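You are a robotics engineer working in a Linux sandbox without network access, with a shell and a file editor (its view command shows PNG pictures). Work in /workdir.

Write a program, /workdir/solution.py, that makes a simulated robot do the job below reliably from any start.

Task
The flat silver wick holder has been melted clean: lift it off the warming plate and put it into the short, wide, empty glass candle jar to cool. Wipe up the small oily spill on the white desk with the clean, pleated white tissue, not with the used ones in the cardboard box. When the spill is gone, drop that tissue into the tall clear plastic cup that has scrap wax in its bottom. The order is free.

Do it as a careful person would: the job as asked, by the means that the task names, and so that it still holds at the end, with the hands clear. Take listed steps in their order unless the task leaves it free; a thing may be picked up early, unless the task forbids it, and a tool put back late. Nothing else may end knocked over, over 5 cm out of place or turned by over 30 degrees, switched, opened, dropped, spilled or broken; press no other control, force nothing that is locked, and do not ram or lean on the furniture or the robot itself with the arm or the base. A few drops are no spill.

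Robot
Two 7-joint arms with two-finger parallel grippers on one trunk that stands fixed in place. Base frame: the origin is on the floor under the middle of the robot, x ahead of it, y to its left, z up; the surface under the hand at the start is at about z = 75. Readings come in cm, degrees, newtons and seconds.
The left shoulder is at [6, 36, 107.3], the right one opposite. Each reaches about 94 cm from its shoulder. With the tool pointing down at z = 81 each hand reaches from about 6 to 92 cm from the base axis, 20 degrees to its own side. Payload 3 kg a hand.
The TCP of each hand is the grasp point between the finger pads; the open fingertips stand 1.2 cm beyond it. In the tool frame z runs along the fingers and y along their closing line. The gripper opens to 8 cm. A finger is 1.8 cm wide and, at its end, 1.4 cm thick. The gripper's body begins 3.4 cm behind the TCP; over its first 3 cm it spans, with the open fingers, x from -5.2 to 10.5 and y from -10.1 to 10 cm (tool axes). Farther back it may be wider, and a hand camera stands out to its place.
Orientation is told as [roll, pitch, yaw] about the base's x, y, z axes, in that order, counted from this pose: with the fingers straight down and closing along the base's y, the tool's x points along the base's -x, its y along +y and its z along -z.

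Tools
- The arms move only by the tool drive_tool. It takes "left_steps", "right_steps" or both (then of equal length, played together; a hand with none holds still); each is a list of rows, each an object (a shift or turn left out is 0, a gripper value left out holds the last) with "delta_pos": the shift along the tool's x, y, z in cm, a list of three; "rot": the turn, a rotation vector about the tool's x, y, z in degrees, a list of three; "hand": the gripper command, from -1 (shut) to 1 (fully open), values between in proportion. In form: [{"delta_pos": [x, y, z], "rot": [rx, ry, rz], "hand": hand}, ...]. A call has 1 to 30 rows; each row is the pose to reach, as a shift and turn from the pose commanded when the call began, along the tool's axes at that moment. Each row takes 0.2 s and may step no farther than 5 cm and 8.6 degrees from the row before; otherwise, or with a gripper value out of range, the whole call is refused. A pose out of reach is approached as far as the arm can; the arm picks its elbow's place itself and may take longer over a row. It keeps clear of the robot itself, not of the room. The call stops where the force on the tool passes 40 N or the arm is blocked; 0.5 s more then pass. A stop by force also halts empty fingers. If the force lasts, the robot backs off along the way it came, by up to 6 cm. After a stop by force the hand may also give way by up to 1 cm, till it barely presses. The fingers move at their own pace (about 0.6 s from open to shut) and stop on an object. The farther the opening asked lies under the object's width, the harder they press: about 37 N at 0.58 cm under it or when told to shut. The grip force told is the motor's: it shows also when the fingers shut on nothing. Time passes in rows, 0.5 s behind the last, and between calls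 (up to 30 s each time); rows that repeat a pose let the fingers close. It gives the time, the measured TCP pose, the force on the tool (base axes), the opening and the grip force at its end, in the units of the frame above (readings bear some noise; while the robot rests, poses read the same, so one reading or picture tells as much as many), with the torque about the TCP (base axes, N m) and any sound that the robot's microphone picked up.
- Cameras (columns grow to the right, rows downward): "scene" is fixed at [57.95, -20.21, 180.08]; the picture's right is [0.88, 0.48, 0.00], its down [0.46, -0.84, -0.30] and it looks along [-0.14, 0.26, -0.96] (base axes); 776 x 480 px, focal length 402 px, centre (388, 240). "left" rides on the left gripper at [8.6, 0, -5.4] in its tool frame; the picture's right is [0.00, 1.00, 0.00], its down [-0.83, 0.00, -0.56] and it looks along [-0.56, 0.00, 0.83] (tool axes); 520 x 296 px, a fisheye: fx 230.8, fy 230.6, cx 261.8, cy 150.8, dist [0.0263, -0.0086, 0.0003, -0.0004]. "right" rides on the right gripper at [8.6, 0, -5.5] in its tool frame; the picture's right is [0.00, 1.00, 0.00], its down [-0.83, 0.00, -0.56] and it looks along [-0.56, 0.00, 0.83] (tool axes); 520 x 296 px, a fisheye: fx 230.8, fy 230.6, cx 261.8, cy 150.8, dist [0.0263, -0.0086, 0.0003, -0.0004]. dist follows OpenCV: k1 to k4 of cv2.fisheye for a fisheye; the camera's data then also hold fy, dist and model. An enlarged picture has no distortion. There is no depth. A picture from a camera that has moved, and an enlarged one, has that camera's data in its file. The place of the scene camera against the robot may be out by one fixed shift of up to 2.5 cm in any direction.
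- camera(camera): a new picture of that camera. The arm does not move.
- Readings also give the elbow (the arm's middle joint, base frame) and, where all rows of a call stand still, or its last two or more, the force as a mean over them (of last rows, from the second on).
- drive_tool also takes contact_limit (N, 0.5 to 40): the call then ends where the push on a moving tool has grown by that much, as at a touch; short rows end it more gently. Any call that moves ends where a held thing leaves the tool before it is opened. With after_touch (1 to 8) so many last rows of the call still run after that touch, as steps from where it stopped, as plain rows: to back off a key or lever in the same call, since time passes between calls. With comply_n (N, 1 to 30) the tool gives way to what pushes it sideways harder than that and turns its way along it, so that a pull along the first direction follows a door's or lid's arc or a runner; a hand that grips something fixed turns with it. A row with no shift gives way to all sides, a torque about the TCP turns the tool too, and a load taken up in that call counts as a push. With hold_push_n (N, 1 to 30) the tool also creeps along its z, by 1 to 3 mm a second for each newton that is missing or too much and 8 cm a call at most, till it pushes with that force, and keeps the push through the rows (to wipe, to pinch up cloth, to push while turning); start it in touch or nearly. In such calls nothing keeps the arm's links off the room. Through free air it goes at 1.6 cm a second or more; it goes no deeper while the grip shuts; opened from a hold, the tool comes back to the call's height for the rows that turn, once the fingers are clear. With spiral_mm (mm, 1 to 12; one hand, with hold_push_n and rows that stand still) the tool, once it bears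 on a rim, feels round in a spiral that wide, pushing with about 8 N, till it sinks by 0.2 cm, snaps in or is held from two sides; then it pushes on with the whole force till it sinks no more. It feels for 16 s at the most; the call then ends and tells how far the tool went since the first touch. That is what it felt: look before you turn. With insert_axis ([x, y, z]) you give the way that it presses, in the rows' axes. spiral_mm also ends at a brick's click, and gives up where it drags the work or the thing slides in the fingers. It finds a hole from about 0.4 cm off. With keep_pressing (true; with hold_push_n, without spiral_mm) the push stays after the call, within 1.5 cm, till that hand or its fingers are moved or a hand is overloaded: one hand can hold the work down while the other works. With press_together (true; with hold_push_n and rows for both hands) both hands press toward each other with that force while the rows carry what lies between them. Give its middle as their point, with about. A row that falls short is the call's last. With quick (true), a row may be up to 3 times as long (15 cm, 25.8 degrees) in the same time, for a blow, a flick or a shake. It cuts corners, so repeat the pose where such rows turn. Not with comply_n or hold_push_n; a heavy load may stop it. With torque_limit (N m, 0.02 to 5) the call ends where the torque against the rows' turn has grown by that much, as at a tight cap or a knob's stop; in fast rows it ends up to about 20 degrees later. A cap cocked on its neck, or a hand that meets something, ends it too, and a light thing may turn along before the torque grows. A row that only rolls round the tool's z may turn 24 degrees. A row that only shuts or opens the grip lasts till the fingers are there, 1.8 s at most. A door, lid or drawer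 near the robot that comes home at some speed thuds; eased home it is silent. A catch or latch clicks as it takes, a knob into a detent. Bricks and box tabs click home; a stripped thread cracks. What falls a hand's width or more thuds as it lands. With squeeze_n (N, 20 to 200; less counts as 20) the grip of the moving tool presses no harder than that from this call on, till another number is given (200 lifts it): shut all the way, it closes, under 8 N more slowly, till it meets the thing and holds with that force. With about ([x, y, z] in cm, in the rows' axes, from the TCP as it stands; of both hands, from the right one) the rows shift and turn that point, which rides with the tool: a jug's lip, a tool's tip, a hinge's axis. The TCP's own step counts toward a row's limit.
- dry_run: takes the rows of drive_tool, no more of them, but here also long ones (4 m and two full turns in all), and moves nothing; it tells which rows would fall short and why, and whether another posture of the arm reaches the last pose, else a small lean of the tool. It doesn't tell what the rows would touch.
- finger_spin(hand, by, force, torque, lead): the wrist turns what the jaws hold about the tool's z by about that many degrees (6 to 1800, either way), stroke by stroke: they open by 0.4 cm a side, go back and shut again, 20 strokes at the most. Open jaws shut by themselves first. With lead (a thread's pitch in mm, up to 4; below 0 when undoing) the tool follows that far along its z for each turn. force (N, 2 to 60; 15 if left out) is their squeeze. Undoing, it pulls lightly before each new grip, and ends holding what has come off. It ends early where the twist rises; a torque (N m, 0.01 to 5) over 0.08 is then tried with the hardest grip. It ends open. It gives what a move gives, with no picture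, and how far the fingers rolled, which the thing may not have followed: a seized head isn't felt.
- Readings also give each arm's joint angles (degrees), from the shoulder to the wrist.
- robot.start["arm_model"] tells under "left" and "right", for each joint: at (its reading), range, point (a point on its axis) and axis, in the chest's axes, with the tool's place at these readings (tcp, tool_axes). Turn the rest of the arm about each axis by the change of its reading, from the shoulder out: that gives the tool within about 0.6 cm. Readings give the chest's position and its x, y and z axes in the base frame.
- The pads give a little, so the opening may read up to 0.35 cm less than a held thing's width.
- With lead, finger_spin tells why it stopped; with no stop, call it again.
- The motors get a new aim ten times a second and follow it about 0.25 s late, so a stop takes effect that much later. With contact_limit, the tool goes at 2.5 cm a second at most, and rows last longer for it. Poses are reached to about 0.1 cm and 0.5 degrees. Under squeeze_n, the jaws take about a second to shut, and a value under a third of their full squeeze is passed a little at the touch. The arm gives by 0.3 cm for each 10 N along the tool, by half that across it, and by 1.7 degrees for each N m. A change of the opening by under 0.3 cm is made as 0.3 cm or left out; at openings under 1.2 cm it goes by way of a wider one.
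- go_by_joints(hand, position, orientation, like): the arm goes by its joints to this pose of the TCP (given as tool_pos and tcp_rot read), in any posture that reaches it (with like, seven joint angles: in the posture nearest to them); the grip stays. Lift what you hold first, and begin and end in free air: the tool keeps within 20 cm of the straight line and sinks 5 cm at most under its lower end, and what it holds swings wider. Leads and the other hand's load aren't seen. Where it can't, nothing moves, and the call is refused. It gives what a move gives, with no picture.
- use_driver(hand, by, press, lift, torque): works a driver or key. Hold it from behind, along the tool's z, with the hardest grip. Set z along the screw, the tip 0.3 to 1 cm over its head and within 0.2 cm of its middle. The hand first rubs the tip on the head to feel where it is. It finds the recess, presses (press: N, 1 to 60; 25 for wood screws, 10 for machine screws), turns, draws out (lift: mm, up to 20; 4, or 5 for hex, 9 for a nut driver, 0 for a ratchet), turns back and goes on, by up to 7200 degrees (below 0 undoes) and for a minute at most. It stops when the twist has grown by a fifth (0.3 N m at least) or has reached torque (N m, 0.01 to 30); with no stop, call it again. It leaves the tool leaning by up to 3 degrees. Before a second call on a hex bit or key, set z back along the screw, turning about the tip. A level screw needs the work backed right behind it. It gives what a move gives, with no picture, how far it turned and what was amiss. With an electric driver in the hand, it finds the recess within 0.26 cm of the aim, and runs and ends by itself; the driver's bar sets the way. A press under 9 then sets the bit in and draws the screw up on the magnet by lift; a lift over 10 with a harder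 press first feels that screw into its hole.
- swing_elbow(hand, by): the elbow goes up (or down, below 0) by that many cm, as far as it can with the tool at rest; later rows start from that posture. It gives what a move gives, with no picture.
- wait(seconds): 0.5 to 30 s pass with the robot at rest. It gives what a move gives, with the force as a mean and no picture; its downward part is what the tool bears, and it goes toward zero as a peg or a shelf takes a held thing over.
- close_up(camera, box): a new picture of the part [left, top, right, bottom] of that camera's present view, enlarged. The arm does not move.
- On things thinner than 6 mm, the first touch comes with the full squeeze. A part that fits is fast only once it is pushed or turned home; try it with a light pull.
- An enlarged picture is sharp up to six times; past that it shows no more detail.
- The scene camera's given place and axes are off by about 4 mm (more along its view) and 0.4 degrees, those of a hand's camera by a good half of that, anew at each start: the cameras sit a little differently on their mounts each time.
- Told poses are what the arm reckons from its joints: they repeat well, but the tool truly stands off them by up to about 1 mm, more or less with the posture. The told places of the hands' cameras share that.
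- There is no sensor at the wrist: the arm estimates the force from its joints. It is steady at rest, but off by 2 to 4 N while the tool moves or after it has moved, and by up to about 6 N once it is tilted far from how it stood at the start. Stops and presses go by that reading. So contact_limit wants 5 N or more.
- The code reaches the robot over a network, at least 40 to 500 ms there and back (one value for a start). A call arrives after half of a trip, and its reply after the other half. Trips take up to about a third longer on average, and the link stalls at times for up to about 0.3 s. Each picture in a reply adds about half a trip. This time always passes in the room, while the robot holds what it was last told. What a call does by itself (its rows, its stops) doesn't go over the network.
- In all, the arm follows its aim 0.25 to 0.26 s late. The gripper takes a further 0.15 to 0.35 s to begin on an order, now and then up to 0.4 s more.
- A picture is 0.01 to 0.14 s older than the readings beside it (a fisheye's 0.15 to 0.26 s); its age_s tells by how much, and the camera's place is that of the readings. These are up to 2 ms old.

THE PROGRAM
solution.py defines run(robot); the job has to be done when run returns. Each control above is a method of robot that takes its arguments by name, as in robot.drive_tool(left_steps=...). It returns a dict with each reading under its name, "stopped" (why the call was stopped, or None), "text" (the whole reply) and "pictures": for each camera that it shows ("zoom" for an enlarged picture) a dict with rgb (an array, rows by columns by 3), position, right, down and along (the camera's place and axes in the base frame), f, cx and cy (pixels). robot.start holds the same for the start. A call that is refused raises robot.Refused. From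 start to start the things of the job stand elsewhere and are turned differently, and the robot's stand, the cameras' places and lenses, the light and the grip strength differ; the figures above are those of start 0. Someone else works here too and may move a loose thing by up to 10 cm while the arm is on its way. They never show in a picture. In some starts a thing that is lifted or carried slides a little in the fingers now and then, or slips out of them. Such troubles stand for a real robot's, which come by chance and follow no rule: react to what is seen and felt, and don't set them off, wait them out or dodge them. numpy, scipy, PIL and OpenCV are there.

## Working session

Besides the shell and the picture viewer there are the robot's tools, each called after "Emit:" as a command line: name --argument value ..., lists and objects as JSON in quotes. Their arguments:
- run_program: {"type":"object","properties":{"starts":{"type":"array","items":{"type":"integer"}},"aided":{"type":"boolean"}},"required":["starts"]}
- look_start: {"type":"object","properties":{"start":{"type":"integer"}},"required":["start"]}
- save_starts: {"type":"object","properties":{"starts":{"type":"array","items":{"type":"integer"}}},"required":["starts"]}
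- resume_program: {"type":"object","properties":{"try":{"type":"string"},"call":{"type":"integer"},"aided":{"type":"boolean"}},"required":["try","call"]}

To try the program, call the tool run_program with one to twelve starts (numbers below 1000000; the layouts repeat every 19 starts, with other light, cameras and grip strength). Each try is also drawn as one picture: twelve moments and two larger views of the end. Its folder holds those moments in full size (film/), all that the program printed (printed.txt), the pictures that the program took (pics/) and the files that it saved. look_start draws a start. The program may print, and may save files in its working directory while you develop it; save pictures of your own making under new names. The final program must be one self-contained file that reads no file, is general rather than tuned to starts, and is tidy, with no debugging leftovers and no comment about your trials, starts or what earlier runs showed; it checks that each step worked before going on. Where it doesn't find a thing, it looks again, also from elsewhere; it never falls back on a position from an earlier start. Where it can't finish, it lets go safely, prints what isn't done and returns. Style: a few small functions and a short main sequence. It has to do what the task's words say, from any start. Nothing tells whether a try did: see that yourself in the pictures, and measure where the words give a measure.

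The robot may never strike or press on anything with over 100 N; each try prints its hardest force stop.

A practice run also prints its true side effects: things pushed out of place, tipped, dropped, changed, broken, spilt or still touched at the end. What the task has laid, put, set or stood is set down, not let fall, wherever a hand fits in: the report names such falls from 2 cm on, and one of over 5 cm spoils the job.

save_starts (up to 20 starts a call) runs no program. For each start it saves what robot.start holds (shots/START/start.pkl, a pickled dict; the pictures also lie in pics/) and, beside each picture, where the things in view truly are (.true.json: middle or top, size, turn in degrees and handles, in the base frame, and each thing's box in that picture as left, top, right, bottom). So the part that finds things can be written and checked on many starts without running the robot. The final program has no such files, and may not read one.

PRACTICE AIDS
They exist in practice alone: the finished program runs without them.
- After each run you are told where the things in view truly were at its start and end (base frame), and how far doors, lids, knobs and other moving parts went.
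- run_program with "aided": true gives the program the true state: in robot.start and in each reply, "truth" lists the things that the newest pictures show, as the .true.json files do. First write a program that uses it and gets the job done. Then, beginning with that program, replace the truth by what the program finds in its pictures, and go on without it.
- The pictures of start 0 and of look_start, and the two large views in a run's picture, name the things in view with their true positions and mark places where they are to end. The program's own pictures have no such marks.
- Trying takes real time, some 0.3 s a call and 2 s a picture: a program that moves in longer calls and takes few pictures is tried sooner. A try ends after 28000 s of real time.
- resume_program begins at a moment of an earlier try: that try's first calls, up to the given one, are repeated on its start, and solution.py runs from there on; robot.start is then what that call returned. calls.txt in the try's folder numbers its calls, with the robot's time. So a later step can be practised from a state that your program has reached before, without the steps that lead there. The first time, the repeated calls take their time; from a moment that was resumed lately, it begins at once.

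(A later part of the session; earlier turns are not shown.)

```bash
cd /workdir && cat main.py
```

```text
"""Puts the wick holder into the jar, wipes up the spill and drops the tissue into the cup.

Lengths are in cm and angles in degrees. A place in the plan view is a complex number, x + iy.
A pose of a hand is [x, y, z, yaw, pitch]; a pitch above 0 raises the side with the camera.
"""
from collections import namedtuple

import cv2
import numpy as np
from scipy import ndimage
from scipy.spatial.transform import Rotation

# Heights of the desk and of the things that stand on it.
DESK = 75.0
JAR_FLOOR, JAR_RIM = DESK + 0.7, DESK + 8.8
WAX, CUP_RIM = DESK + 2.5, DESK + 15
HOUSING, PLATE_TOP = DESK + 8, DESK + 11.2
FLAP = DESK + 22.4

WORK_CENTRE, WORK_HALF = 62 + 5j, 48  # the area in reach, which is searched
ATTEMPTS = 12

Found = namedtuple("Found", "place angle score z", defaults=[DESK])


class Trouble(Exception):
    """A step has not worked."""


def unit(angle):
    return np.exp(1j * np.radians(angle))


def xyz(place, z):
    return np.stack(np.broadcast_arrays(np.real(place), np.imag(place), z), -1)


def rotation(yaw, pitch):
    return Rotation.from_euler("xyz", [0, pitch, yaw], degrees=True).as_matrix()


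# ---------------------------------------------------------------- pictures

def project(pic, points):
    """The pixels of a hand's fisheye picture on which points fall."""
    ray = points - pic["position"]
    x, y = ray @ pic["right"], ray @ pic["down"]
    r = np.hypot(x, y) + 1e-9
    angle = np.arctan2(r, ray @ pic["along"])
    scale = angle * np.polyval([*pic["dist"][::-1], 1], angle ** 2) / r
    return np.stack([pic["cx"] + pic["f"] * x * scale, pic["cy"] + pic["fy"] * y * scale], -1)


def prepare(pic, opening):
    """Adds to a picture its log colours, taken against the desk's white, and the part that is free of the hand."""
    row, column = np.indices(pic["rgb"].shape[:2])
    x, y = np.abs(column - pic["cx"]) / pic["f"], (row - pic["cy"]) / pic["f"]
    fingers = (y > 0.22) & (x > 0.047 * opening - 0.04) & (x < 0.06 * opening + y - 0.09)
    free = (np.hypot(x, y) < 1.08) & (y < 0.62 - 0.2 * x) & ~fingers
    pic = dict(pic, tone=np.log(pic["rgb"] + np.float32(12)), free=np.uint8(free))
    tone, seen = Grid(WORK_CENTRE, 35, 0.5).view(pic, DESK)
    shown = tone[seen] if seen.any() else pic["tone"][free]
    return dict(pic, tone=pic["tone"] - np.median(shown[shown.mean(-1) >= np.median(shown.mean(-1))], 0))


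def without(pic, things):
    """The picture with the parts blanked that these sets of points cover."""
    free = pic["free"].copy()
    for points in things:
        cv2.fillConvexPoly(free, cv2.convexHull(np.int32(project(pic, points))), 0)
    return dict(pic, free=free)


class Grid:
    """A level square of cells onto which pictures are drawn."""

    def __init__(self, centre, half, cell):
        steps = np.arange(-round(half / cell), round(half / cell) + 1) * cell
        self.centre, self.cell, self.places = centre, cell, centre + steps[:, None] + 1j * steps

    def view(self, pic, z):
        """The picture's colours at height z, and the cells that it shows."""
        pixels = np.float32(project(pic, xyz(self.places, z)) - 0.5)
        seen = cv2.erode(cv2.remap(pic["free"], pixels, None, cv2.INTER_NEAREST), np.ones((5, 5), np.uint8))
        return cv2.remap(pic["tone"], pixels, None, cv2.INTER_LINEAR, borderMode=cv2.BORDER_REPLICATE), seen > 0

    def mean(self, pics, z, measure):
        """A measure of the colours at height z, averaged over the pictures; cells that few show count less."""
        views = [self.view(pic, z) for pic in pics]
        return sum(measure(tone) * seen for tone, seen in views) / (sum(seen for _, seen in views) + 0.5)

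    def blur(self, values, sigma):
        return cv2.GaussianBlur(np.float32(values), (0, 0), sigma / self.cell)

    def ring_mean(self, values, inner, outer):
        distance = np.abs(Grid(0, outer, self.cell).places)
        ring = (distance >= inner) & (distance <= outer)
        return cv2.filter2D(np.float32(values), -1, np.float32(ring / ring.sum()))

    def lookup(self, values, places):
        index = (places - self.places[0, 0]) / self.cell
        return ndimage.map_coordinates(values, [index.real, index.imag], order=1)

    def best(self, scores, within=np.inf):
        scores = np.where(np.abs(self.places - self.centre) <= within, scores, -1)
        return Found(self.places.flat[scores.argmax()], 0, scores.max())


def edges(tone, soft=0.01):
    """Edges as complex numbers: twice the angle of the normal, and a size that levels off at 1."""
    smooth = cv2.GaussianBlur(tone, (0, 0), 0.8)
    squared = (((cv2.Sobel(smooth, -1, 0, 1) + 1j * cv2.Sobel(smooth, -1, 1, 0)) / 8) ** 2).mean(-1)
    return squared / (np.abs(squared) + soft ** 2)


# ---------------------------------------------------------------- things with a known outline

def outline(*lines):
    """Points along polylines, each with the edge that is to be seen there."""
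    parts = []
    for line in lines:
        for a, b in zip(line[:-1], line[1:]):
            n = max(1, round(abs(b - a) / 0.1))
            parts.append([a + (b - a) * (np.arange(n) + 0.5) / n, np.full(n, -((b - a) / abs(b - a)) ** 2)])
    return np.hstack(parts)


def circle(radius, centre=0, corners=40):
    return centre + radius * unit(np.linspace(0, 360, corners + 1))


def rectangle(length, width):
    return (length * np.array([1, -1, -1, 1, 1]) + 1j * width * np.array([1, 1, -1, -1, 1])) / 2


def mirrored(*quarter):
    quarter = np.array(quarter)
    return quarter, -quarter, quarter.conj(), -quarter.conj()


# A shape is a list of (height, outline, weight); the holder's heights count from what it lies on.
JAR = [(JAR_RIM, outline(circle(3.9)), 2), (DESK + 0.2, outline(circle(3.7)), 1)]
CUP = [(CUP_RIM, outline(circle(4.15)), 2), (WAX, outline(circle(3.15)), 1)]
PLATE = [(PLATE_TOP, outline(rectangle(20.3, 10.8)), 2), (HOUSING, outline(rectangle(28.2, 15.8)), 1)]
BOX = [(FLAP, outline(rectangle(8.3, 22.6)), 2), (DESK, outline([4.2 - 11.4j, 4.2 + 11.4j]), 1)]
HOLDER = [(0.8, outline(*mirrored(0.66j, 0.8 + 0.69j, 1.6 + 0.78j, 2.4 + 0.92j, 3.15 + 1.12j)), 3),
          (0.25, outline(*mirrored(3.15 + 1.12j, 4.15 + 1.45j, 5 + 1.45j, 5.17 + 0.75j, 5.25)), 3),
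          (0.8, outline(*(circle(0.29, along, 9) for along in (-1.85, 0, 1.85))), 2)]


def agreement(field, line, angle, cell):
    """For each cell: how well a field of edges agrees with an outline that is turned by angle and laid there."""
    spots, normals = line[0] * unit(angle) / cell, line[1] * unit(2 * angle) / line.shape[1]
    reach = int(np.abs(spots).max()) + 2
    kernel = np.zeros((2 * reach + 1,) * 2, complex)
    for corner in (0, 1, 1j, 1 + 1j):
        cells = np.floor(spots.real) + 1j * np.floor(spots.imag) + corner
        share = (1 - np.abs((spots - cells).real)) * (1 - np.abs((spots - cells).imag))
        np.add.at(kernel, (reach + np.int32(cells.real), reach + np.int32(cells.imag)), normals * share)
    return sum(cv2.filter2D(np.float32(part(field)), -1, np.float32(part(kernel)), borderType=cv2.BORDER_CONSTANT)
               for part in (np.real, np.imag))


def match(shape, pics, near, within, cell, angles=(0,), base=0.0, soft=0.01, possible=np.isfinite):
    """Where, and how turned, a shape fits the pictures best, among the possible places within a distance of one."""
    grid = Grid(near, within + max(np.abs(line[0]).max() for _, line, _ in shape) + 1, cell)
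    total = sum(weight for _, _, weight in shape)
    parts = [(grid.mean(pics, base + z, lambda tone: edges(tone, soft)) * weight / total, line)
             for z, line, weight in shape]
    open_to_it = possible(grid.places)
    fits = (grid.best(open_to_it * sum(agreement(field, line, angle, cell) for field, line in parts), within)
            ._replace(angle=angle, z=base) for angle in angles)
    return max(fits, key=lambda found: found.score)


def find_jar(pic, near):
    return match(JAR, [pic], near, 12, 0.1)


def find_cup(pic, near):
    return match(CUP, [pic], near, 12, 0.1)


def find_holder(pics, near, within, room):
    """The holder as it lies on the plate, or on a part of the desk that was free at first."""
    views = (pics, PLATE_TOP, room.on_plate), ([room.bare(pic) for pic in pics], DESK, room.was_free)
    fits = (match(HOLDER, seen, near, within, 0.1 if within < 20 else 0.2, range(0, 180, 3), z, 0.015, possible)
            for seen, z, possible in views)
    return max(fits, key=lambda found: found.score)


# ---------------------------------------------------------------- things without one

def whitish(grid, tone):
    smooth = grid.blur(tone, 0.4)
    return (smooth.mean(-1) > -0.55) & (np.ptp(smooth, axis=-1) < 0.1)


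def against_desk(grid, tone):
    """The colours taken against those of the bare desk around each cell."""
    desk = np.float32(whitish(grid, tone))[..., None] + 1e-4
    return tone - grid.blur(tone * desk, 8) / grid.blur(desk, 8)[..., None]


def texture(grid, tone, soft):
    """The strength of the fine edges, without the slopes of shadows."""
    return np.abs(edges(tone - grid.blur(tone, 0.8), soft))


def paper(grid, tone, fresh):
    """How much each cell looks like the tissue: creased, and a little warmer than the desk or, once used, darker."""
    smooth = grid.blur(against_desk(grid, tone), 0.3)
    shade, warmth = smooth.mean(-1), smooth[..., 0] - smooth[..., 2]
    grey = grid.blur((shade > (-0.45 if fresh else -1.2)) & (np.ptp(smooth, axis=-1) < 0.17), 0.7) > 0.9
    tint = np.maximum(warmth / 0.02, 0 if fresh else -shade / 0.15 - 1)
    return grey * tint.clip(0, 1) * grid.blur(texture(grid, tone, 0.005), 0.5)


def find_tissue(pics, near, within, room, fresh=False):
    """The middle of the tissue, and the direction of its pleats."""
    grid, pics = Grid(near, within + 10, 0.25), [room.bare(pic) for pic in pics]
    likeness = grid.mean(pics, DESK + 0.5, lambda tone: paper(grid, tone, fresh)) * room.on_desk(grid.places)
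    busy = grid.mean(pics, DESK + 0.5, lambda tone: np.abs(edges(tone, 0.03)))
    found = grid.best(grid.blur(grid.ring_mean(likeness, 0, 4.5) - 0.7 * grid.ring_mean(busy, 8, 10), 1), within)
    creases = grid.mean(pics, DESK + 0.5, edges)[np.abs(grid.places - found.place) < 4].sum()
    return found._replace(angle=np.degrees(np.angle(-creases)) / 2)


def oil(grid, tone):
    """How yellow-green each cell is."""
    red, green, blue = np.moveaxis(against_desk(grid, tone), -1, 0)
    return np.minimum(green - blue, 3 * (green - red) + 0.15)


def find_spill(pics, room):
    """A yellow-green patch with bare desk all round it."""
    grid, pics = Grid(WORK_CENTRE, WORK_HALF, 0.3), [room.bare(pic) for pic in pics]
    oily = grid.mean(pics, DESK, lambda tone: oil(grid, tone))
    tinted = grid.mean(pics, DESK, lambda tone: np.ptp(against_desk(grid, tone), axis=-1))
    return grid.best((grid.ring_mean(oily, 0, 1.2) - 2 * grid.ring_mean(tinted, 4, 6)) * room.on_desk(grid.places))


def oily_cells(pic, near, room):
    """The places around a place that show oil."""
    grid = Grid(near, 8, 0.1)
    tone, seen = grid.view(room.bare(pic), DESK)
    distance, seen = np.abs(grid.places - near), seen & room.on_desk(grid.places)
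    if seen[distance < 2].mean() < 0.9:
        raise Trouble("the place of the spill is hidden")
    amount = grid.blur(oil(grid, tone), 0.15)
    return grid.places[seen & (distance < 6) & (amount > np.median(amount[seen]) + 0.05)]


def edge_share(pic, place, z, radius):
    """The share of edges within a circle; in a vessel seen from above, it grows when something lies inside."""
    grid = Grid(place, radius + 1.5, 0.1)
    tone, _ = grid.view(pic, z)
    return np.abs(edges(grid.blur(tone, 0.15)))[np.abs(grid.places - place) < radius].mean()


def tissue_on_rim(pic, cup):
    """Seen from above: where the used tissue lies on the cup's rim, if it does."""
    grid = Grid(cup, 5, 0.1)
    tone, seen = grid.view(pic, CUP_RIM)
    grey = seen & (tone.mean(-1) < -0.25) & (np.ptp(tone, axis=-1) < 0.15)
    rim = np.abs(np.abs(grid.places - cup) - 4.3) < 0.6
    return grid.places[grey].mean() if grey[rim].mean() > 0.23 else None


# ---------------------------------------------------------------- the desk and what stands on it

def solid(found, plan, top):
    """Points on the walls and the top of an upright thing with this plan view."""
    rim = outline(plan)[0][::10]
    places = found.place + unit(found.angle) * np.r_[rim, rim * 0.7, rim * 0.35]
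    return np.vstack([xyz(places, z) for z in np.arange(top, DESK - 3, -4).clip(DESK)])


class Room:
    """What was last seen where."""

    def __init__(self, pics, first):
        self.first, self.grid = first or self, Grid(WORK_CENTRE, WORK_HALF + 15, 0.5)
        self.map_desk(pics)
        self.plate = match(PLATE, pics, WORK_CENTRE, WORK_HALF, 0.4, range(0, 180, 3), possible=self.on_desk)
        self.box = match(BOX, pics, WORK_CENTRE, WORK_HALF, 0.4, range(-60, 60, 3), possible=self.by_dark_wall)
        self.cup = match(CUP, pics, WORK_CENTRE, WORK_HALF, 0.25, possible=self.on_desk)
        cupless = [without(pic, [solid(self.cup, circle(4.3), CUP_RIM)]) for pic in pics]
        self.jar = match(JAR, cupless, WORK_CENTRE, WORK_HALF, 0.25, possible=self.on_desk)
        self.tissue = find_tissue(pics, WORK_CENTRE, WORK_HALF, self, fresh=True)
        self.spill = find_spill(pics, self)
        edged = self.grid.mean(map(self.bare, pics), DESK, lambda tone: texture(self.grid, tone, 0.02))
        self.busy = self.grid.blur(edged, 2)

    def map_desk(self, pics):
        """Finds how far within the white desk's border each place lies, and where dark things stand."""
        grid = self.grid
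        labels, _ = ndimage.label(grid.blur(grid.mean(pics, DESK, lambda tone: whitish(grid, tone)), 1) > 0.4)
        desk = labels == 1 + np.bincount(labels.ravel())[1:].argmax()
        widened = ndimage.binary_fill_holes(ndimage.distance_transform_edt(~desk, grid.cell) <= 5)
        self.inset = ndimage.distance_transform_edt(widened, grid.cell) - 5
        dark = grid.mean(pics, DESK + 3, lambda tone: tone.mean(-1) < -0.9) > 0.5
        self.clutter = xyz(grid.places[dark & (self.inset > 3)][::3], DESK + 6.5)
        self.dim_share = grid.ring_mean(grid.mean(pics, DESK, lambda tone: tone.mean(-1) < -0.7) > 0.5, 0, 12)

    def on_desk(self, places):
        return self.grid.lookup(self.inset, places) > 1.5

    def by_dark_wall(self, places):
        return (self.grid.lookup(self.inset, places) > -1) & (self.grid.lookup(self.dim_share, places) > 0.15)

    def was_free(self, places):
        return self.on_desk(places) & (self.grid.lookup(self.first.busy, places) < 0.17)

    def solids(self):
        return dict(jar=solid(self.jar, circle(4.2), JAR_RIM), cup=solid(self.cup, circle(4.3), CUP_RIM),
                    plate=np.vstack([solid(self.plate, rectangle(21.5, 12), PLATE_TOP),
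                                     solid(self.plate, rectangle(29.5, 18.5), HOUSING)]),
< truncated lines 320-528 >
....load, self.lost_at = self.load, None, self.place()
            raise Trouble(f"the {name} is not in the fingers")

    def picture(self):
        self.note(self.robot.wait(seconds=0.5))
        self.check_load()
        return prepare(self.robot.camera(camera=self.side)["pictures"][self.side], self.width)


# ---------------------------------------------------------------- the job

class Job:
    def __init__(self, robot):
        self.robot, self.room, self.first_room, self.surveys = robot, None, None, 0
        self.left, self.right = Hand(robot, "left", 1, (-225, 60)), Hand(robot, "right", -1, (-60, 180))
        self.oil = self.on_rim = None

    def survey(self):
        """Looks over the desk with both hands, each time from other places."""
        shift, yaw = [(0, 0), (4, 20), (-4, -20)][self.surveys % 3]
        self.surveys += 1
        pics = []
        for x, pitch in ((38, 20), (56, 20), (68, 15), (72, -15)):
            for hand, y in ((self.left, 22), (self.right, -20)):
                hand.move(hand.over(hand.pose, 108), np.array([x + shift, y, 110, yaw, pitch]))
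                pics.append(hand.picture())
        self.room = Room(pics, self.first_room)
        self.first_room = self.room.first
        for hand, find in ((self.left, find_holder), (self.right, find_tissue)):
            if hand.lost_at is not None:
                hand.lost_at = find(pics, hand.lost_at, 30, self.room).place

    def route(self, hand, goal):
        """The corners of a way up, across above everything, and down."""
        for height in range(99 if hand.load else 95, 125, 4):
            ends = [hand.over(pose, max(height, min(hand.pose[2], goal[2]))) for pose in (hand.pose, goal)]
            across = [hand.over(pose, 0) for pose in ends[:1] + along(ends, 18, 28)]
            if self.room.clearance(hand, along(across, 4, 15)) > 2.5:
                break
        return [*across, goal]

    def travel(self, hand, goal):
        other = self.right if hand is self.left else self.left
        if goal is not hand.rest and np.linalg.norm(other.pose - other.rest) > 5:
            self.travel(other, other.rest)
        hand.move(*self.route(hand, goal))

    def choose(self, hand, ways, ignore=None, wanted=2.5):
        """Of several ways to do something, each a list of poses, the first that is clear and in reach, in and out."""
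        def in_reach(poses):
            return hand.reaches([*self.route(hand, poses[0]), *poses[1:], hand.over(poses[-1], 105)])

        tight = []
        for poses in ways:
            gap = self.room.clearance(hand, along([hand.over(poses[0], poses[0][2] + 15), *poses], 3, 10), ignore)
            if gap >= wanted and in_reach(poses):
                return poses
            if TIGHT < gap < wanted:
                tight.append((gap, poses))
        for _, poses in sorted(tight, key=lambda way: -way[0]):
            if in_reach(poses):
                return poses
        raise Trouble(f"the {hand.side} hand has no clear way")

    def look(self, hand, target, distance, yaw, lean=0):
        """A picture of a point, past what the hand holds and from as near to the given side as it can get."""
        above = 0 if hand is self.left and not hand.load else 22
        ways = ([pose_to_see(target, distance + back, lean + more, turned, above)]
                for back, more in ((0, 0), (4, 20), (10, 35)) for turned in hand.yaws_from(yaw, 30))
        self.travel(hand, *self.choose(hand, ways))
        pic = hand.picture()
        self.room.update(pic)
        return pic

    def seek(self, hand, name, target, distance, find, enough, yaw=None):
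        """Looks for a thing around a point, from one side after another. Returns it with the picture."""
        yaw = hand.pose[3] if yaw is None else yaw
        for turn, lean, back in ((0, 0, 0), (70, 10, 6), (-70, 10, 6)):
            pic = self.look(hand, target, distance + back, yaw + turn, lean)
            found = find(pic, complex(*target[:2]))
            if found.score > enough:
                return found, pic
        self.room = None
        raise Trouble(f"the {name} is not to be seen")

    def close_in(self, hand, name, place, pose, heights, find, enough, slack=1.5):
        """Comes down toward a pose in stages, and checks at each that the thing is still at its place.

        Returns the shift that the first of these close looks asks for.
        """
        def offset():
            pic = hand.picture()
            seen = find(pic, place)
            if self.room.update(pic) or seen.score < enough or abs(seen.place - place) > slack:
                raise Trouble(f"the {name} is no longer where it was")
            return seen.place - place

        self.travel(hand, hand.over(pose, pose[2] + heights[0]))
        shift = offset()
        for height in heights[1:]:
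            if hand.lower(raised(shifted(pose, shift), height), 0.5):
                raise Trouble(f"the hand has met something above the {name}")
            offset()
        return shift

    # ------------------------------------------------------------ the wick holder

    def holder_in_jar(self):
        self.room.jar, pic = self.seek(self.left, "jar", xyz(self.room.jar.place, JAR_RIM), 22, find_jar, 0.3)
        let_go = self.left.taken_at is not None and not self.left.load
        return let_go and edge_share(pic, self.room.jar.place, JAR_FLOOR, 1.6) > 0.25

    def pick_holder(self):
        """Takes the holder by its edges, with the hand pitched so that it can later be stood upright."""
        hand, room = self.left, self.room
        if hand.lost_at is None:
            hand.lost_at = room.plate.place

        def find(pic, place):
            return find_holder([pic], place, 14, room)

        hand.grip(5)
        target = xyz(hand.lost_at, PLATE_TOP if room.on_plate(hand.lost_at) else DESK)
        holder, _ = self.seek(hand, "wick holder", target, 25, find, 0.28, yaw=np.mean(hand.yaws))
        hand.lost_at = holder.place
        try:
            pose, = self.choose(hand, ([grasp] for grasp in holder_grasps(holder)), wanted=1)
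        except Trouble:
            self.slide_holder(holder, find)
            raise Trouble("the wick holder had to be slid into the open") from None
        pose = shifted(pose, self.close_in(hand, "wick holder", holder.place, pose, (8, 2.5), find, 0.2))
        hand.touch_down(pose, 0.7)
        hand.move(raised(hand.pose, 0.05))
        hand.take("holder", squeeze_n=25)
        hand.rise(4)

    def can_take(self, holder):
        """Whether the holder could be taken if it lay so, clear of the spill and the tissue."""
        hand, room = self.left, self.room
        surface = room.on_plate if holder.z == PLATE_TOP else room.on_desk
        return (surface(holder.place + np.array([-5, 5]) * unit(holder.angle)).all()
                and all(abs(holder.place - thing.place) > 11 for thing in (room.spill, room.tissue))
                and any(room.clearance(hand, [grasp]) > 1.5 and hand.reaches(self.route(hand, grasp))
                        for grasp in holder_grasps(holder)))

    def slide_holder(self, holder, find):
        """Draws a holder that lies too near to something into the open, under the shut fingertips."""
        hand = self.left
        presses = (touching(holder.place + aside * unit(holder.angle), holder.z + 0.8, yaw, pitch)
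                   for aside in (0, 2, -2) for pitch in (0, 12, 25, STEEP) for yaw in hand.yaws_from(hand.pose[3]))
        presses = [press for press in presses if self.room.clearance(hand, [press]) > TIGHT][:40]
        slides = (far * unit(heading) for far in range(4, 25, 4) for heading in range(0, 360, 30))
        ways = ([press, shifted(press, slide)]
                for slide in slides if self.can_take(holder._replace(place=holder.place + slide)) for press in presses)
        start, end = self.choose(hand, ways, wanted=1)
        shift = self.close_in(hand, "wick holder", holder.place, start, (8,), find, 0.2)
        hand.grip(0)
        hand.touch_down(shifted(start, shift), 0.7)
        pressed = raised(hand.pose, -0.35)
        hand.drive(along([hand.pose, pressed, pressed + end - start], 0.5, 5), contact_limit=20)
        hand.lost_at = (holder.place + hand.place()) / 2
        hand.rise(4)

    def place_holder(self):
        """Leads the holder end first down the jar's middle, sets that end on the floor and lets it lean."""
        hand = self.left
        if not hand.load:
            self.pick_holder()
        jar = self.room.jar.place
        stages = (0.3, JAR_RIM - 2), (1.8, JAR_FLOOR)
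        ways = ([pose_with(HELD_END, xyz(jar - aside * unit(yaw), z), yaw, UPENDED) for aside, z in stages]
                for yaw in hand.yaws_from(hand.pose[3]))
        entry, floor = self.choose(hand, ways, "jar")
        shift = self.close_in(hand, "jar", jar, entry, (6, 0), find_jar, 0.1)
        hand.touch_down(shifted(floor, shift), 4)
        hand.release(hand.width + 0.8)
        hand.move(raised(shifted(hand.pose, -unit(floor[3])), 7), step=1)

    # ------------------------------------------------------------ the spill

    def spill_gone(self):
        """Looks for oil where it was last seen; only two clean views count as clean."""
        hand, room = self.right, self.room
        near = room.spill.place if self.oil is None else self.oil.mean()
        for turn in (0, 80 if hand.pose[3] < 60 else -80):
            cells = oily_cells(self.look(hand, xyz(near, DESK), 28, hand.pose[3] + turn), near, room)
            if len(cells) > 3:
                self.oil = cells
                return False
        if self.oil is None:
            self.room = None
            raise Trouble("the spill is not to be seen")
        return True

    def pick_tissue(self):
        """Pinches the tissue up by its middle, across the pleats where there is room for that."""
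        hand, room = self.right, self.room
        near = room.tissue.place if hand.lost_at is None else hand.lost_at

        def find(pic, place):
            return find_tissue([pic], place, 13, room)

        hand.grip(6)
        tissue, _ = self.seek(hand, "tissue", xyz(near, DESK), 32, find, 0.18)
        hand.lost_at = tissue.place
        yaws = sorted(hand.yaws_from(0, 10), key=lambda yaw: abs((yaw - tissue.angle + 90) % 180 - 90))
        ways = ([touching(tissue.place, DESK, yaw, pitch)] for pitch in (0, 20, -15, 35) for yaw in yaws)
        pose, = self.choose(hand, ways, wanted=2)
        pose = shifted(pose, self.close_in(hand, "tissue", tissue.place, pose, (14, 6), find, 0.1, slack=3.5))
        hand.touch_down(pose, 1.2)
        hand.take("tissue")
        hand.rise(8)

    def wipe(self):
        """Sets the tissue down beside the oil and rubs over it, lane by lane."""
        hand = self.right
        if not hand.load:
            self.pick_tissue()
        ways = ([touching(place, DESK, yaw, 0) for place in strokes(self.oil, yaw + side)]
                for yaw in hand.yaws_from(hand.pose[3], 20) for side in (180, 0, 90, -90))
        poses = self.choose(hand, ways)
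        self.travel(hand, raised(poses[0], 6))
        hand.touch_down(poses[0], 1.5)
        stopped = hand.drive(along(poses, 1, 5), level=True, hold_push_n=5)
        hand.rise(8)
        if stopped:
            raise Trouble(f"the wiping was stopped ({stopped})")

    # ------------------------------------------------------------ the cup

    def tissue_in_cup(self):
        hand = self.right
        self.room.cup, pic = self.seek(hand, "cup", xyz(self.room.cup.place, CUP_RIM), 18, find_cup, 0.3)
        self.on_rim = tissue_on_rim(pic, self.room.cup.place)
        return not hand.load and self.on_rim is None and edge_share(pic, self.room.cup.place, CUP_RIM, 3) > 0.6

    def pinch_off_rim(self):
        """Takes the tissue by what stands above the cup's rim, if anything does."""
        hand = self.right
        ways = ([touching(self.on_rim, CUP_RIM + 0.4 - pitch / 20, yaw, pitch)]
                for pitch in (0, -10, -20) for yaw in hand.yaws_from(hand.pose[3]))
        pose, = self.choose(hand, ways, "cup")
        hand.grip(6)
        self.travel(hand, hand.over(pose, pose[2] + 6))
        hand.lower(pose, 0.5)
        hand.feel_for("tissue")
        hand.rise(8)

    def drop_tissue(self):
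        """Pushes the tissue into the cup's mouth, and opens only as wide as the cup allows on the way out."""
        hand = self.right
        if not hand.load and self.on_rim is None:
            self.pick_tissue()
        elif not hand.load:
            self.pinch_off_rim()
        cup = self.room.cup.place
        ways = ([pose_with(FINGERTIP, xyz(cup, CUP_RIM - depth - pitch / 20), yaw, pitch) for depth in (-8.5, 3.5)]
                for pitch in (0, -10, -20) for yaw in hand.yaws_from(15))
        _, pose = self.choose(hand, ways, "cup")
        pose = shifted(pose, self.close_in(hand, "cup", cup, pose, (12, 5, 0), find_cup, 0.1, slack=2.5))
        for height, width in ((1.1, 1.8), (2, 3.6), (4, 7)):
            hand.move(raised(pose, height), step=0.5)
            hand.release(width)
        hand.rise(8)
        hand.feel_for("tissue")

    # ------------------------------------------------------------ the sequence

    def achieve(self, is_done, act):
        """Acts until a look shows that a part of the job is done, and tells whether it is."""
        troubled = False
        for remaining in reversed(range(ATTEMPTS)):
            try:
                if troubled:
                    troubled = False
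                    self.left.unwind()
                    self.right.unwind()
                if self.room is None:
                    self.survey()
                if is_done():
                    return True
                if remaining:
                    act()
            except (Trouble, self.robot.Refused) as trouble:
                print("Looking again:", trouble)
                troubled = True
        return False

    def hands_clear(self):
        return all(np.linalg.norm(hand.pose - hand.rest) < 5 for hand in (self.left, self.right))

    def withdraw(self):
        """Lays back what a hand still holds, and takes both hands away."""
        for hand in (self.left, self.right):
            if hand.load:
                self.travel(hand, raised(hand.taken_at, 6))
                hand.lower(raised(hand.taken_at, -0.5), 0.3)
                hand.release(5)
            self.travel(hand, hand.rest)


def run(robot):
    job = Job(robot)
    cooled = job.achieve(job.holder_in_jar, job.place_holder)
    wiped = job.achieve(job.spill_gone, job.wipe)
    binned = wiped and job.achieve(job.tissue_in_cup, job.drop_tissue)
    clear = job.achieve(job.hands_clear, job.withdraw)
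    for done, what in ((cooled, "the wick holder is not in the jar"), (wiped, "the spill is not wiped up"),
                       (binned, "the tissue is not in the cup"), (clear, "the hands are not clear")):
        if not done:
            print("Not done:", what)
```

```bash
cd /workdir && ls runs | tail -30; ls runs/035_start500001 runs/035_start500001/pics runs/035_start500001/film; cat runs/035_start500001/printed.txt; cat dev.sh devtail.py lg.sh chk.py
```

```text
030_start2027
030_start2028
030_start2029
030_start2030
030_start2031
030_start2032
030_start2033
031_start2027
032_start2027
033_start2027
034_start2034
034_start2035
034_start2036
034_start2037
034_start2038
034_start2039
034_start2040
034_start2041
034_start2042
034_start2046
035_start2043
035_start2044
035_start2045
035_start2047
035_start2048
035_start2049
035_start2050
035_start2051
035_start2052
035_start500001
runs/035_start500001:
calls.txt
film
film.png
pics
printed.txt
solution.py

runs/035_start500001/film:
00_0s.png
01_22s.png
02_65s.png
03_88s.png
04_122s.png
05_183s.png
06_234s.png
07_323s.png
08_401s.png
09_496s.png
10_683s.png
11_752s.png

runs/035_start500001/pics:
000_left.json
000_left.png
000_right.json
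000_right.png
000_scene.json
000_scene.png
003_left.json
003_left.png
007_right.json
007_right.png
010_left.json
010_left.png
014_right.json
014_right.png
017_left.json
017_left.png
021_right.json
021_right.png
024_left.json
024_left.png
028_right.json
028_right.png
035_left.json
035_left.png
041_left.json
041_left.png
046_left.json
046_left.png
050_left.json
050_left.png
065_left.json
065_left.png
071_left.json
071_left.png
076_left.json
076_left.png
080_left.json
080_left.png
094_left.json
094_left.png
100_left.json
100_left.png
105_left.json
105_left.png
109_left.json
109_left.png
123_left.json
123_left.png
128_left.json
128_left.png
133_left.json
133_left.png
137_left.json
137_left.png
150_left.json
150_left.png
156_left.json
156_left.png
161_left.json
161_left.png
164_left.json
164_left.png
180_left.json
180_left.png
185_left.json
185_left.png
190_left.json
190_left.png
195_left.json
195_left.png
202_left.json
202_left.png
205_right.json
205_right.png
208_left.json
208_left.png
211_right.json
211_right.png
214_left.json
214_left.png
217_right.json
217_right.png
221_left.json
221_left.png
224_right.json
224_right.png
230_left.json
230_left.png
235_left.json
235_left.png
240_left.json
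240_left.png
246_left.json
246_left.png
251_left.json
251_left.png
256_left.json
256_left.png
260_left.json
260_left.png
266_left.json
266_left.png
269_right.json
269_right.png
272_left.json
272_left.png
275_right.json
275_right.png
278_left.json
278_left.png
282_right.json
282_right.png
285_left.json
285_left.png
288_right.json
288_right.png
293_left.json
293_left.png
299_left.json
299_left.png
303_left.json
303_left.png
308_left.json
308_left.png
313_left.json
313_left.png
316_right.json
316_right.png
319_left.json
319_left.png
322_right.json
322_right.png
326_left.json
326_left.png
329_right.json
329_right.png
332_left.json
332_left.png
335_right.json
335_right.png
340_left.json
340_left.png
346_left.json
346_left.png
350_left.json
350_left.png
353_left.json
353_left.png
360_left.json
360_left.png
365_left.json
365_left.png
369_left.json
369_left.png
374_left.json
374_left.png
380_left.json
380_left.png
383_right.json
383_right.png
386_left.json
386_left.png
389_right.json
389_right.png
392_left.json
392_left.png
396_right.json
396_right.png
399_left.json
399_left.png
402_right.json
402_right.png
407_left.json
407_left.png
413_right.json
413_right.png
418_right.json
418_right.png
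422_right.json
422_right.png
425_right.json
425_right.png
444_right.json
444_right.png
457_right.json
457_right.png
461_right.json
461_right.png
465_right.json
465_right.png
470_right.json
470_right.png
473_right.json
473_right.png
476_right.json
476_right.png
492_right.json
492_right.png
Looking again: the holder is not in the fingers
Looking again: the holder is not in the fingers
Looking again: the holder is not in the fingers
Looking again: the holder is not in the fingers
Looking again: the holder is not in the fingers
Looking again: the wick holder is not to be seen
Looking again: the wick holder is no longer where it was
Looking again: the wick holder is not to be seen
Looking again: the wick holder is not to be seen
Looking again: the wick holder is no longer where it was
Looking again: the wick holder is not to be seen
Not done: the wick holder is not in the jar
#!/bin/sh
cat main.py devtail.py > solution.py && python3 -m py_compile solution.py && echo built


# ================= dev logging only
import pickle as _pk, sys as _sys, time as _time
_LOG = []; _T = {}; _NAMES = dict(holder='waxy wick holder', jar='empty candle jar', cup='plastic cup', tissue='tissue', plate='warming plate', box='front box flap')
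_F = open('log.txt', 'w')
def _say(*a):
    print(*a, file=_F, flush=True)
def _chain():
    f = _sys._getframe(2); out = []
    while f:
        if f.f_code.co_name in Job.__dict__ and f.f_code.co_name not in ('attempt', '__init__'): out.append(f.f_code.co_name)
        f = f.f_back
    return '/'.join(out[::-1])
class _Spy:
    def __init__(s, r): s._r = r; s.start = r.start; s.Refused = r.Refused; s.n = 0; s.see(r.start)
    def see(s, rep):
        for t in rep.get('truth') or []:
            o = _T.get(t['name'])
            if o and t['name'] in _NAMES.values() and np.linalg.norm(np.subtract(o['centre'], t['centre'])) > .4: _say('      moved', t['name'], o['centre'], '->', t['centre'], t.get('yaw'), t.get('tilt'))
            _T[t['name']] = t
    def __getattr__(s, name):
        def call(**kw):
            rep = getattr(s._r, name)(**kw); s.n += 1; ch = _chain(); s.see(rep)
            if 'left_tool_pos' in rep: s.last = rep
            if name == 'drive_tool':
                h = 'left' if 'left_steps' in kw else 'right'
                _say(s.n, f"{rep['time']:.0f}s", ch, h, len(kw[h + '_steps']), {k: v for k, v in kw.items() if 'steps' not in k} or '', rep[h + '_tool_pos'], np.round(rep[h + '_tcp_rot']).astype(int), 'w', rep[h + '_grip_width'], rep[h + '_grasp_force'], 'F', np.round(rep[h + '_wrist_force']).astype(int), 'q', *np.int32(rep[h + '_joint angles'][3:]), (rep['stopped'] or '')[:150], [l for l in rep['text'].split('\n') if 'sound' in l or 'thud' in l] or '')
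            if name == 'dry_run' and 'every row is in reach' not in rep['text']: _say(s.n, ch, 'dry:', rep['text'][:130].replace('\n', ' '))
            if name == 'go_by_joints': _say(s.n, ch, '!!! GO BY JOINTS', kw['hand'])
            if name == 'camera':
                h = kw['camera']; _say(s.n, 'picture', len(_LOG), ch)
                _LOG.append(dict(n=s.n, chain=ch, side=h, pic=rep['pictures'][h], truth=dict(_T), now=[t['name'] for t in rep.get('truth') or []], pos=s.last[h + '_tool_pos'], rot=s.last[h + '_tcp_rot'], width=s.last[h + '_grip_width']))
            return rep
        return call
def _fmt(v):
    if isinstance(v, Found): return f'({v.place.real:.1f},{v.place.imag:.1f}) a{v.angle:.0f} s{v.score:.2f} z{v.z}'
    if isinstance(v, np.ndarray) and v.dtype == complex: return f'{len(v)} cells' + (f' at {v.mean():.1f}' if len(v) else '')
    if isinstance(v, tuple): return ' '.join(str(x if x is None else np.round(x, 2)) for x in v)
    return str(v)
def _err(v, key):
    t = _T.get(_NAMES.get(key))
    return f"err {abs(v.place - complex(*t['centre'][:2])):.1f}" if t and isinstance(v, Found) else ''
def _wrap(name, key=None, owner=None):
    fn = getattr(owner, name) if owner else globals().get(name)
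    if fn is None: return
    def w(*a, **k):
        v = fn(*a, **k); kk = key
        if name == 'match': kk = 'jar' if a[0] is JAR else 'cup' if a[0] is CUP else 'plate' if a[0] is PLATE else 'box' if a[0] is BOX else None
        if name != 'match' or kk: _say('   ', name, kk or '', _fmt(v), _err(v, kk))
        return v
    setattr(owner, name, w) if owner else globals().__setitem__(name, w)
for _a in (('match',), ('find_holder', 'holder'), ('find_tissue', 'tissue'), ('find_spill',), ('oily_cells',), ('tissue_on_rim',), ('edge_share',)):
    _wrap(*_a)
_run = run
_print = print
def print(*a, **k):
    _print(*a, **k)
    if 'file' not in k: _print('!!!', *a, file=_F, flush=True)
def run(robot):
    try: _run(_Spy(robot))
    finally: _pk.dump(_LOG, open('log.pkl', 'wb'))
#!/bin/sh
grep -v survey $1/log.txt | grep -Ev 'match (jar|cup) .* s0\.0' | sed 's/cool_holder\///; s/wipe_spill\///; s/bin_tissue\///; s/stopped in row \([0-9]*\).*the force on the tool changed.*/TOUCH\1/; s/{.contact_limit.: 6}/CL/; s/ None None//; s/ z0.0//; s/hand would fall short//;s/  */ /g' | cut -c1-${W:-150}
"""oil maps (before, last two looks) and the last scene view round the spill, from a run's own folder"""
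import glob,json,sys,cv2,numpy as np
from multiprocessing import Pool
from main import *
cv2.setNumThreads(1)
def load(f,w):
    p={k:np.array(v) if isinstance(v,list) else v for k,v in json.load(open(f[:-4]+'.json')).items()}
    p['rgb']=cv2.imread(f)[...,::-1]; return prepare(p,w)
def one(d):
    F=[f for f in sorted(glob.glob(d+'/pics/*.png')) if '/000_' not in f]
    room=Room([load(f,8) for f in F[:8]],None); g=Grid(room.spill.place,7,.1); col=[]
    P=[load(f,.2) for f in F[8:] if 'right' in f]
    P=[p for p in P if abs(complex(*p['position'][:2])-g.centre)<9 and 100<p['position'][2]<110]
    for p in [P[0]]+P[-2:]:
        t,s=g.view(p,DESK); a=g.blur(oil(g,t),.15); a=a-np.median(a[s])
        im=cv2.applyColorMap(np.uint8(np.clip(a/.06*200+55,0,255)*s),cv2.COLORMAP_INFERNO); col.append(im)
        cv2.putText(im,f"{a[(np.abs(g.places-g.centre)<5)&s].max():.3f}",(3,135),0,.45,(255,255,255),1)
    col.append(np.uint8(np.clip(np.exp(t[...,::-1])*200,0,255)))
    cv2.putText(col[0],d.split('start')[1],(3,12),0,.45,(255,255,255),1); return np.vstack(col)
if __name__=='__main__':
    D=sum((sorted(glob.glob('runs/'+p)) for p in sys.argv[1].split(',')),[])
    with Pool(2) as p: cv2.imwrite('viz/m.png',np.hstack(p.map(one,D)))
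```

```bash
cd /workdir && sed -n 315,535p main.py
```

```text
    def solids(self):
        return dict(jar=solid(self.jar, circle(4.2), JAR_RIM), cup=solid(self.cup, circle(4.3), CUP_RIM),
                    plate=np.vstack([solid(self.plate, rectangle(21.5, 12), PLATE_TOP),
                                     solid(self.plate, rectangle(29.5, 18.5), HOUSING)]),
                    box=solid(self.box, np.r_[rectangle(26, 23) + 8.7], FLAP))

    def bare(self, pic):
        """The picture without the things that stand on the desk."""
        return without(pic, self.solids().values())

    def on_plate(self, places):
        local = (places - self.plate.place) / unit(self.plate.angle)
        return (np.abs(local.real) < 11) & (np.abs(local.imag) < 6)

    def update(self, pic):
        """Follows the jar and the cup where a picture shows them elsewhere, and tells whether it does."""
        moved = False
        for name, shape in (("jar", JAR), ("cup", CUP)):
            place = getattr(self, name).place
            seen = match(shape, [pic], place, 12, 0.2)
            if seen.score > 0.36 and abs(seen.place - place) > 1.5:
                setattr(self, name, seen)
                moved = True
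        return moved

    def clearance(self, hand, poses, ignore=None):
        """The least distance between the things and a hand that goes through these poses."""
        points = np.vstack([self.clutter] + [points for name, points in self.solids().items() if name != ignore])
        least = 10
        for pose in poses:
            local = (points[np.linalg.norm(points - pose[:3], axis=1) < 35] - pose[:3]) @ tool_axes(pose)
            low, high = hand.boxes(pose).transpose(1, 0, 2)[:, :, None]
            least = np.linalg.norm(np.maximum(low - local, local - high).clip(0), axis=-1).min(initial=least)
        return least


# ---------------------------------------------------------------- the hands

# Points and boxes (low corner, high corner) in the tool's frame.
CAMERA, CAMERA_LEAN = (8.6, 0, -5.4), 34
FINGERTIP, HELD_END = (0, 0, 1.2), (4.5, 0, 5.4)
HAND_BOXES = [((-2.6, -10.4, -15.5), (2.6, 10.4, -3.4)), ((-5.2, -4, -8), (0, 4, -4.3)),
              ((0, -3.5, -10.5), (11, 3.5, -4.5)), ((-5, -5, -28), (5, 5, -9))]
WRIST_BOX = np.array(((-8, -8, -28), (8, 8, -15)))
WRIST_BACK, WRIST_ASIDE, ARM_LENGTH = 20.7, 8.8, 71.3
LOAD_BOXES = {None: [], "holder": [((1, -1.5, 2), (5, 1.5, 6))], "tissue": [((-3, -3, 0), (3, 3, 5))]}
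STEEP, UPENDED = 38, -30  # the pitches at which the holder is taken, and stood in the jar
TIGHT = 0.4  # the least clearance that is ever accepted
LEAST_WIDTH = {"holder": 0.8, "tissue": 0.06}


def tool_axes(pose):
    return rotation(pose[3], pose[4]) * [-1, 1, -1]


def pose_with(point, at, yaw, pitch):
    """The pose that brings a point of the tool to a point of the room."""
    pose = np.array([0, 0, 0, yaw, pitch], float)
    pose[:3] = at - tool_axes(pose) @ point
    return pose


def pose_to_see(target, distance, lean, yaw, above=0):
    """The pose whose camera sees a point at a lean from the vertical, by an angle above the picture's middle."""
    return pose_with(CAMERA, target + distance * rotation(yaw, -lean)[:, 2], yaw, CAMERA_LEAN - lean - above)


def raised(pose, by):
    return pose + [0, 0, by, 0, 0]


def shifted(pose, by):
    return pose + [by.real, by.imag, 0, 0, 0]


def along(corners, step, turn):
    """Poses from the first corner through the others, no farther apart than a step and a turn."""
    poses = []
    for a, b in zip(corners[:-1], corners[1:]):
        count = int(np.ceil(max(np.linalg.norm((b - a)[:3]) / step, np.linalg.norm((b - a)[3:]) / turn)))
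        poses += [a + (b - a) * (k + 1) / count for k in range(count)]
    return poses or [corners[-1]]


def touching(place, z, yaw, pitch):
    """The pose in which the lowest part of the fingertips stands on a place."""
    return pose_with(np.add(FINGERTIP, (-0.9 * np.sign(pitch), 0, 0)), xyz(place, z), yaw, pitch)


def holder_grasps(holder):
    """The poses that take the holder by its edges, a little off its middle, with the fingertips on the surface."""
    yaws = sorted((holder.angle + 180 * k for k in (-2, -1, 0)), key=lambda yaw: abs(yaw + 60))
    return [touching(holder.place + 1.6 * unit(yaw), holder.z, yaw, STEEP) for yaw in yaws[:2]]


def strokes(cells, heading):
    """A path that begins beside the oily cells, crosses their middle and then covers them in lanes."""
    local = cells / unit(heading)
    ends = np.array([local.real.min() - 2, local.real.max() + 2])
    lanes = np.linspace(local.imag.min() - 0.5, local.imag.max() + 0.5, int(np.ptp(local.imag)) + 3)
    lanes = np.roll(lanes, -(len(lanes) // 2))
    path = [ends[::(-1) ** k] + 1j * lane for k, lane in enumerate(lanes)]
    return np.r_[path[0][0] - 3.5, np.ravel(path)] * unit(heading)


class Hand:
    def __init__(self, robot, side, sign, yaws):
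        self.robot, self.side, self.yaws = robot, side, yaws
        self.shoulder, self.rest = np.array([6, 36 * sign, 107]), np.array([45, 48 * sign, 115, 0, 0])
        self.pose, self.load, self.taken_at, self.lost_at = np.zeros(5), None, None, None
        self.note(robot.start)

    def note(self, reply):
        angles = reply[self.side + "_tcp_rot"]
        yaw = self.pose[3] + (angles[2] - self.pose[3] + 180) % 360 - 180
        self.pose = np.r_[reply[self.side + "_tool_pos"], yaw, angles[1]]
        self.axes = Rotation.from_euler("xyz", angles, degrees=True).as_matrix() * [-1, 1, -1]
        self.width = reply[self.side + "_grip_width"]
        return reply

    def place(self):
        return complex(*self.pose[:2])

    def boxes(self, pose):
        """The hand, its load and the wrist, which stands out toward the shoulder."""
        toward = (self.shoulder - pose[:3]) @ tool_axes(pose) * [1, 1, 0]
        return np.array([*HAND_BOXES, *LOAD_BOXES[self.load], WRIST_BOX + 8 * toward / np.linalg.norm(toward)])

    def over(self, pose, z):
        """The pose lifted to a height at least, and drawn toward the shoulder where the arm would be too short."""
        pose = raised(pose, max(0, z - pose[2]))
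        while True:
            toward = self.shoulder - pose[:3]
            local = toward @ tool_axes(pose)
            if np.hypot(np.hypot(*local[:2]) - WRIST_ASIDE, local[2] + WRIST_BACK) < ARM_LENGTH:
                return pose
            pose[:2] += 0.2 * toward[:2] / np.hypot(*toward[:2])

    def yaws_from(self, liked, step=15):
        """The yaws that the wrist can take, beginning at the one liked best."""
        return sorted(range(self.yaws[0], self.yaws[1] + 1, step), key=lambda yaw: abs(yaw - liked))

    def steps(self, poses):
        turns = [Rotation.from_matrix(self.axes.T @ tool_axes(pose)).as_rotvec(degrees=True) for pose in poses]
        return {self.side + "_steps": [dict(delta_pos=((pose - self.pose)[:3] @ self.axes).tolist(), rot=turn.tolist())
                                       for pose, turn in zip(poses, turns)]}

    def reaches(self, corners):
        poses = along([self.pose, *corners], 30, 45)
        return len(poses) <= 30 and "every row is in reach" in self.robot.dry_run(**self.steps(poses))["text"]

    def drive(self, poses, level=False, **options):
        """Runs through the poses, or level with where it is, and tells why it stopped if it did."""
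        for first in range(0, len(poses), 24):
            part = [raised(pose, (self.pose[2] - pose[2]) * level) for pose in poses[first:first + 24]]
            stopped = self.note(self.robot.drive_tool(**self.steps(part), **options))["stopped"]
            if stopped and self.load:
                self.note(self.robot.wait(seconds=1))
            self.check_load()
            if stopped:
                return stopped
        return None

    def move(self, *corners, step=None):
        stopped = self.drive(along([self.pose, *corners], step or (3 if self.load else 4.5), 6 if self.load else 7))
        if stopped or np.linalg.norm((self.pose - corners[-1])[:3]) > 1.5:
            raise Trouble(f"the {self.side} hand did not get there ({stopped or 'out of reach'})")

    def rise(self, by):
        self.move(self.over(self.pose, self.pose[2] + by), step=1)

    def unwind(self):
        """Where the arm's posture bars the way to rest, lifts the hand and takes it there by the joints."""
        top = self.over(self.pose, 110)
        if self.reaches([top, self.rest]):
            return
        self.drive(along([self.pose, top], 3, 5))
        if self.pose[2] > FLAP:
            reply = self.robot.go_by_joints(hand=self.side, position=self.rest[:3].tolist(), orientation=[0, 0, 0],
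                                            like=self.robot.start[self.side + "_joint angles"])
            self.pose = self.rest
            self.note(reply)

    def lower(self, pose, step):
        """Goes gently to a pose, and tells whether it touched something on the way."""
        return bool(self.drive(along([self.pose, pose], step, 2), contact_limit=6))

    def touch_down(self, pose, early):
        """Feels for the surface on which the hand or its load is to stand, up to a distance above a pose."""
        touched = self.lower(raised(pose, 1), 0.5) or self.lower(raised(pose, -1.2), 0.15)
        if not touched or self.pose[2] > pose[2] + early:
            raise Trouble("the surface is not at the height expected")

    def grip(self, width, **options):
        self.note(self.robot.drive_tool(**{self.side + "_steps": [dict(hand=width / 4 - 1)]}, **options))

    def take(self, name, **options):
        self.grip(0, **options)
        self.load, self.taken_at = name, self.pose
        self.check_load()

    def feel_for(self, name):
        """Shuts the fingers, and notes a thing as held if it is between them."""
        self.grip(0)
        self.load = name if self.width > LEAST_WIDTH[name] else None

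    def release(self, width):
        self.load, self.lost_at = None, self.place()
        self.grip(width)

    def check_load(self):
        if self.load and self.width < LEAST_WIDTH[self.load]:
            name, self.load, self.lost_at = self.load, None, self.place()
            raise Trouble(f"the {name} is not in the fingers")

    def picture(self):
        self.note(self.robot.wait(seconds=0.5))
        self.check_load()
        return prepare(self.robot.camera(camera=self.side)["pictures"][self.side], self.width)
```

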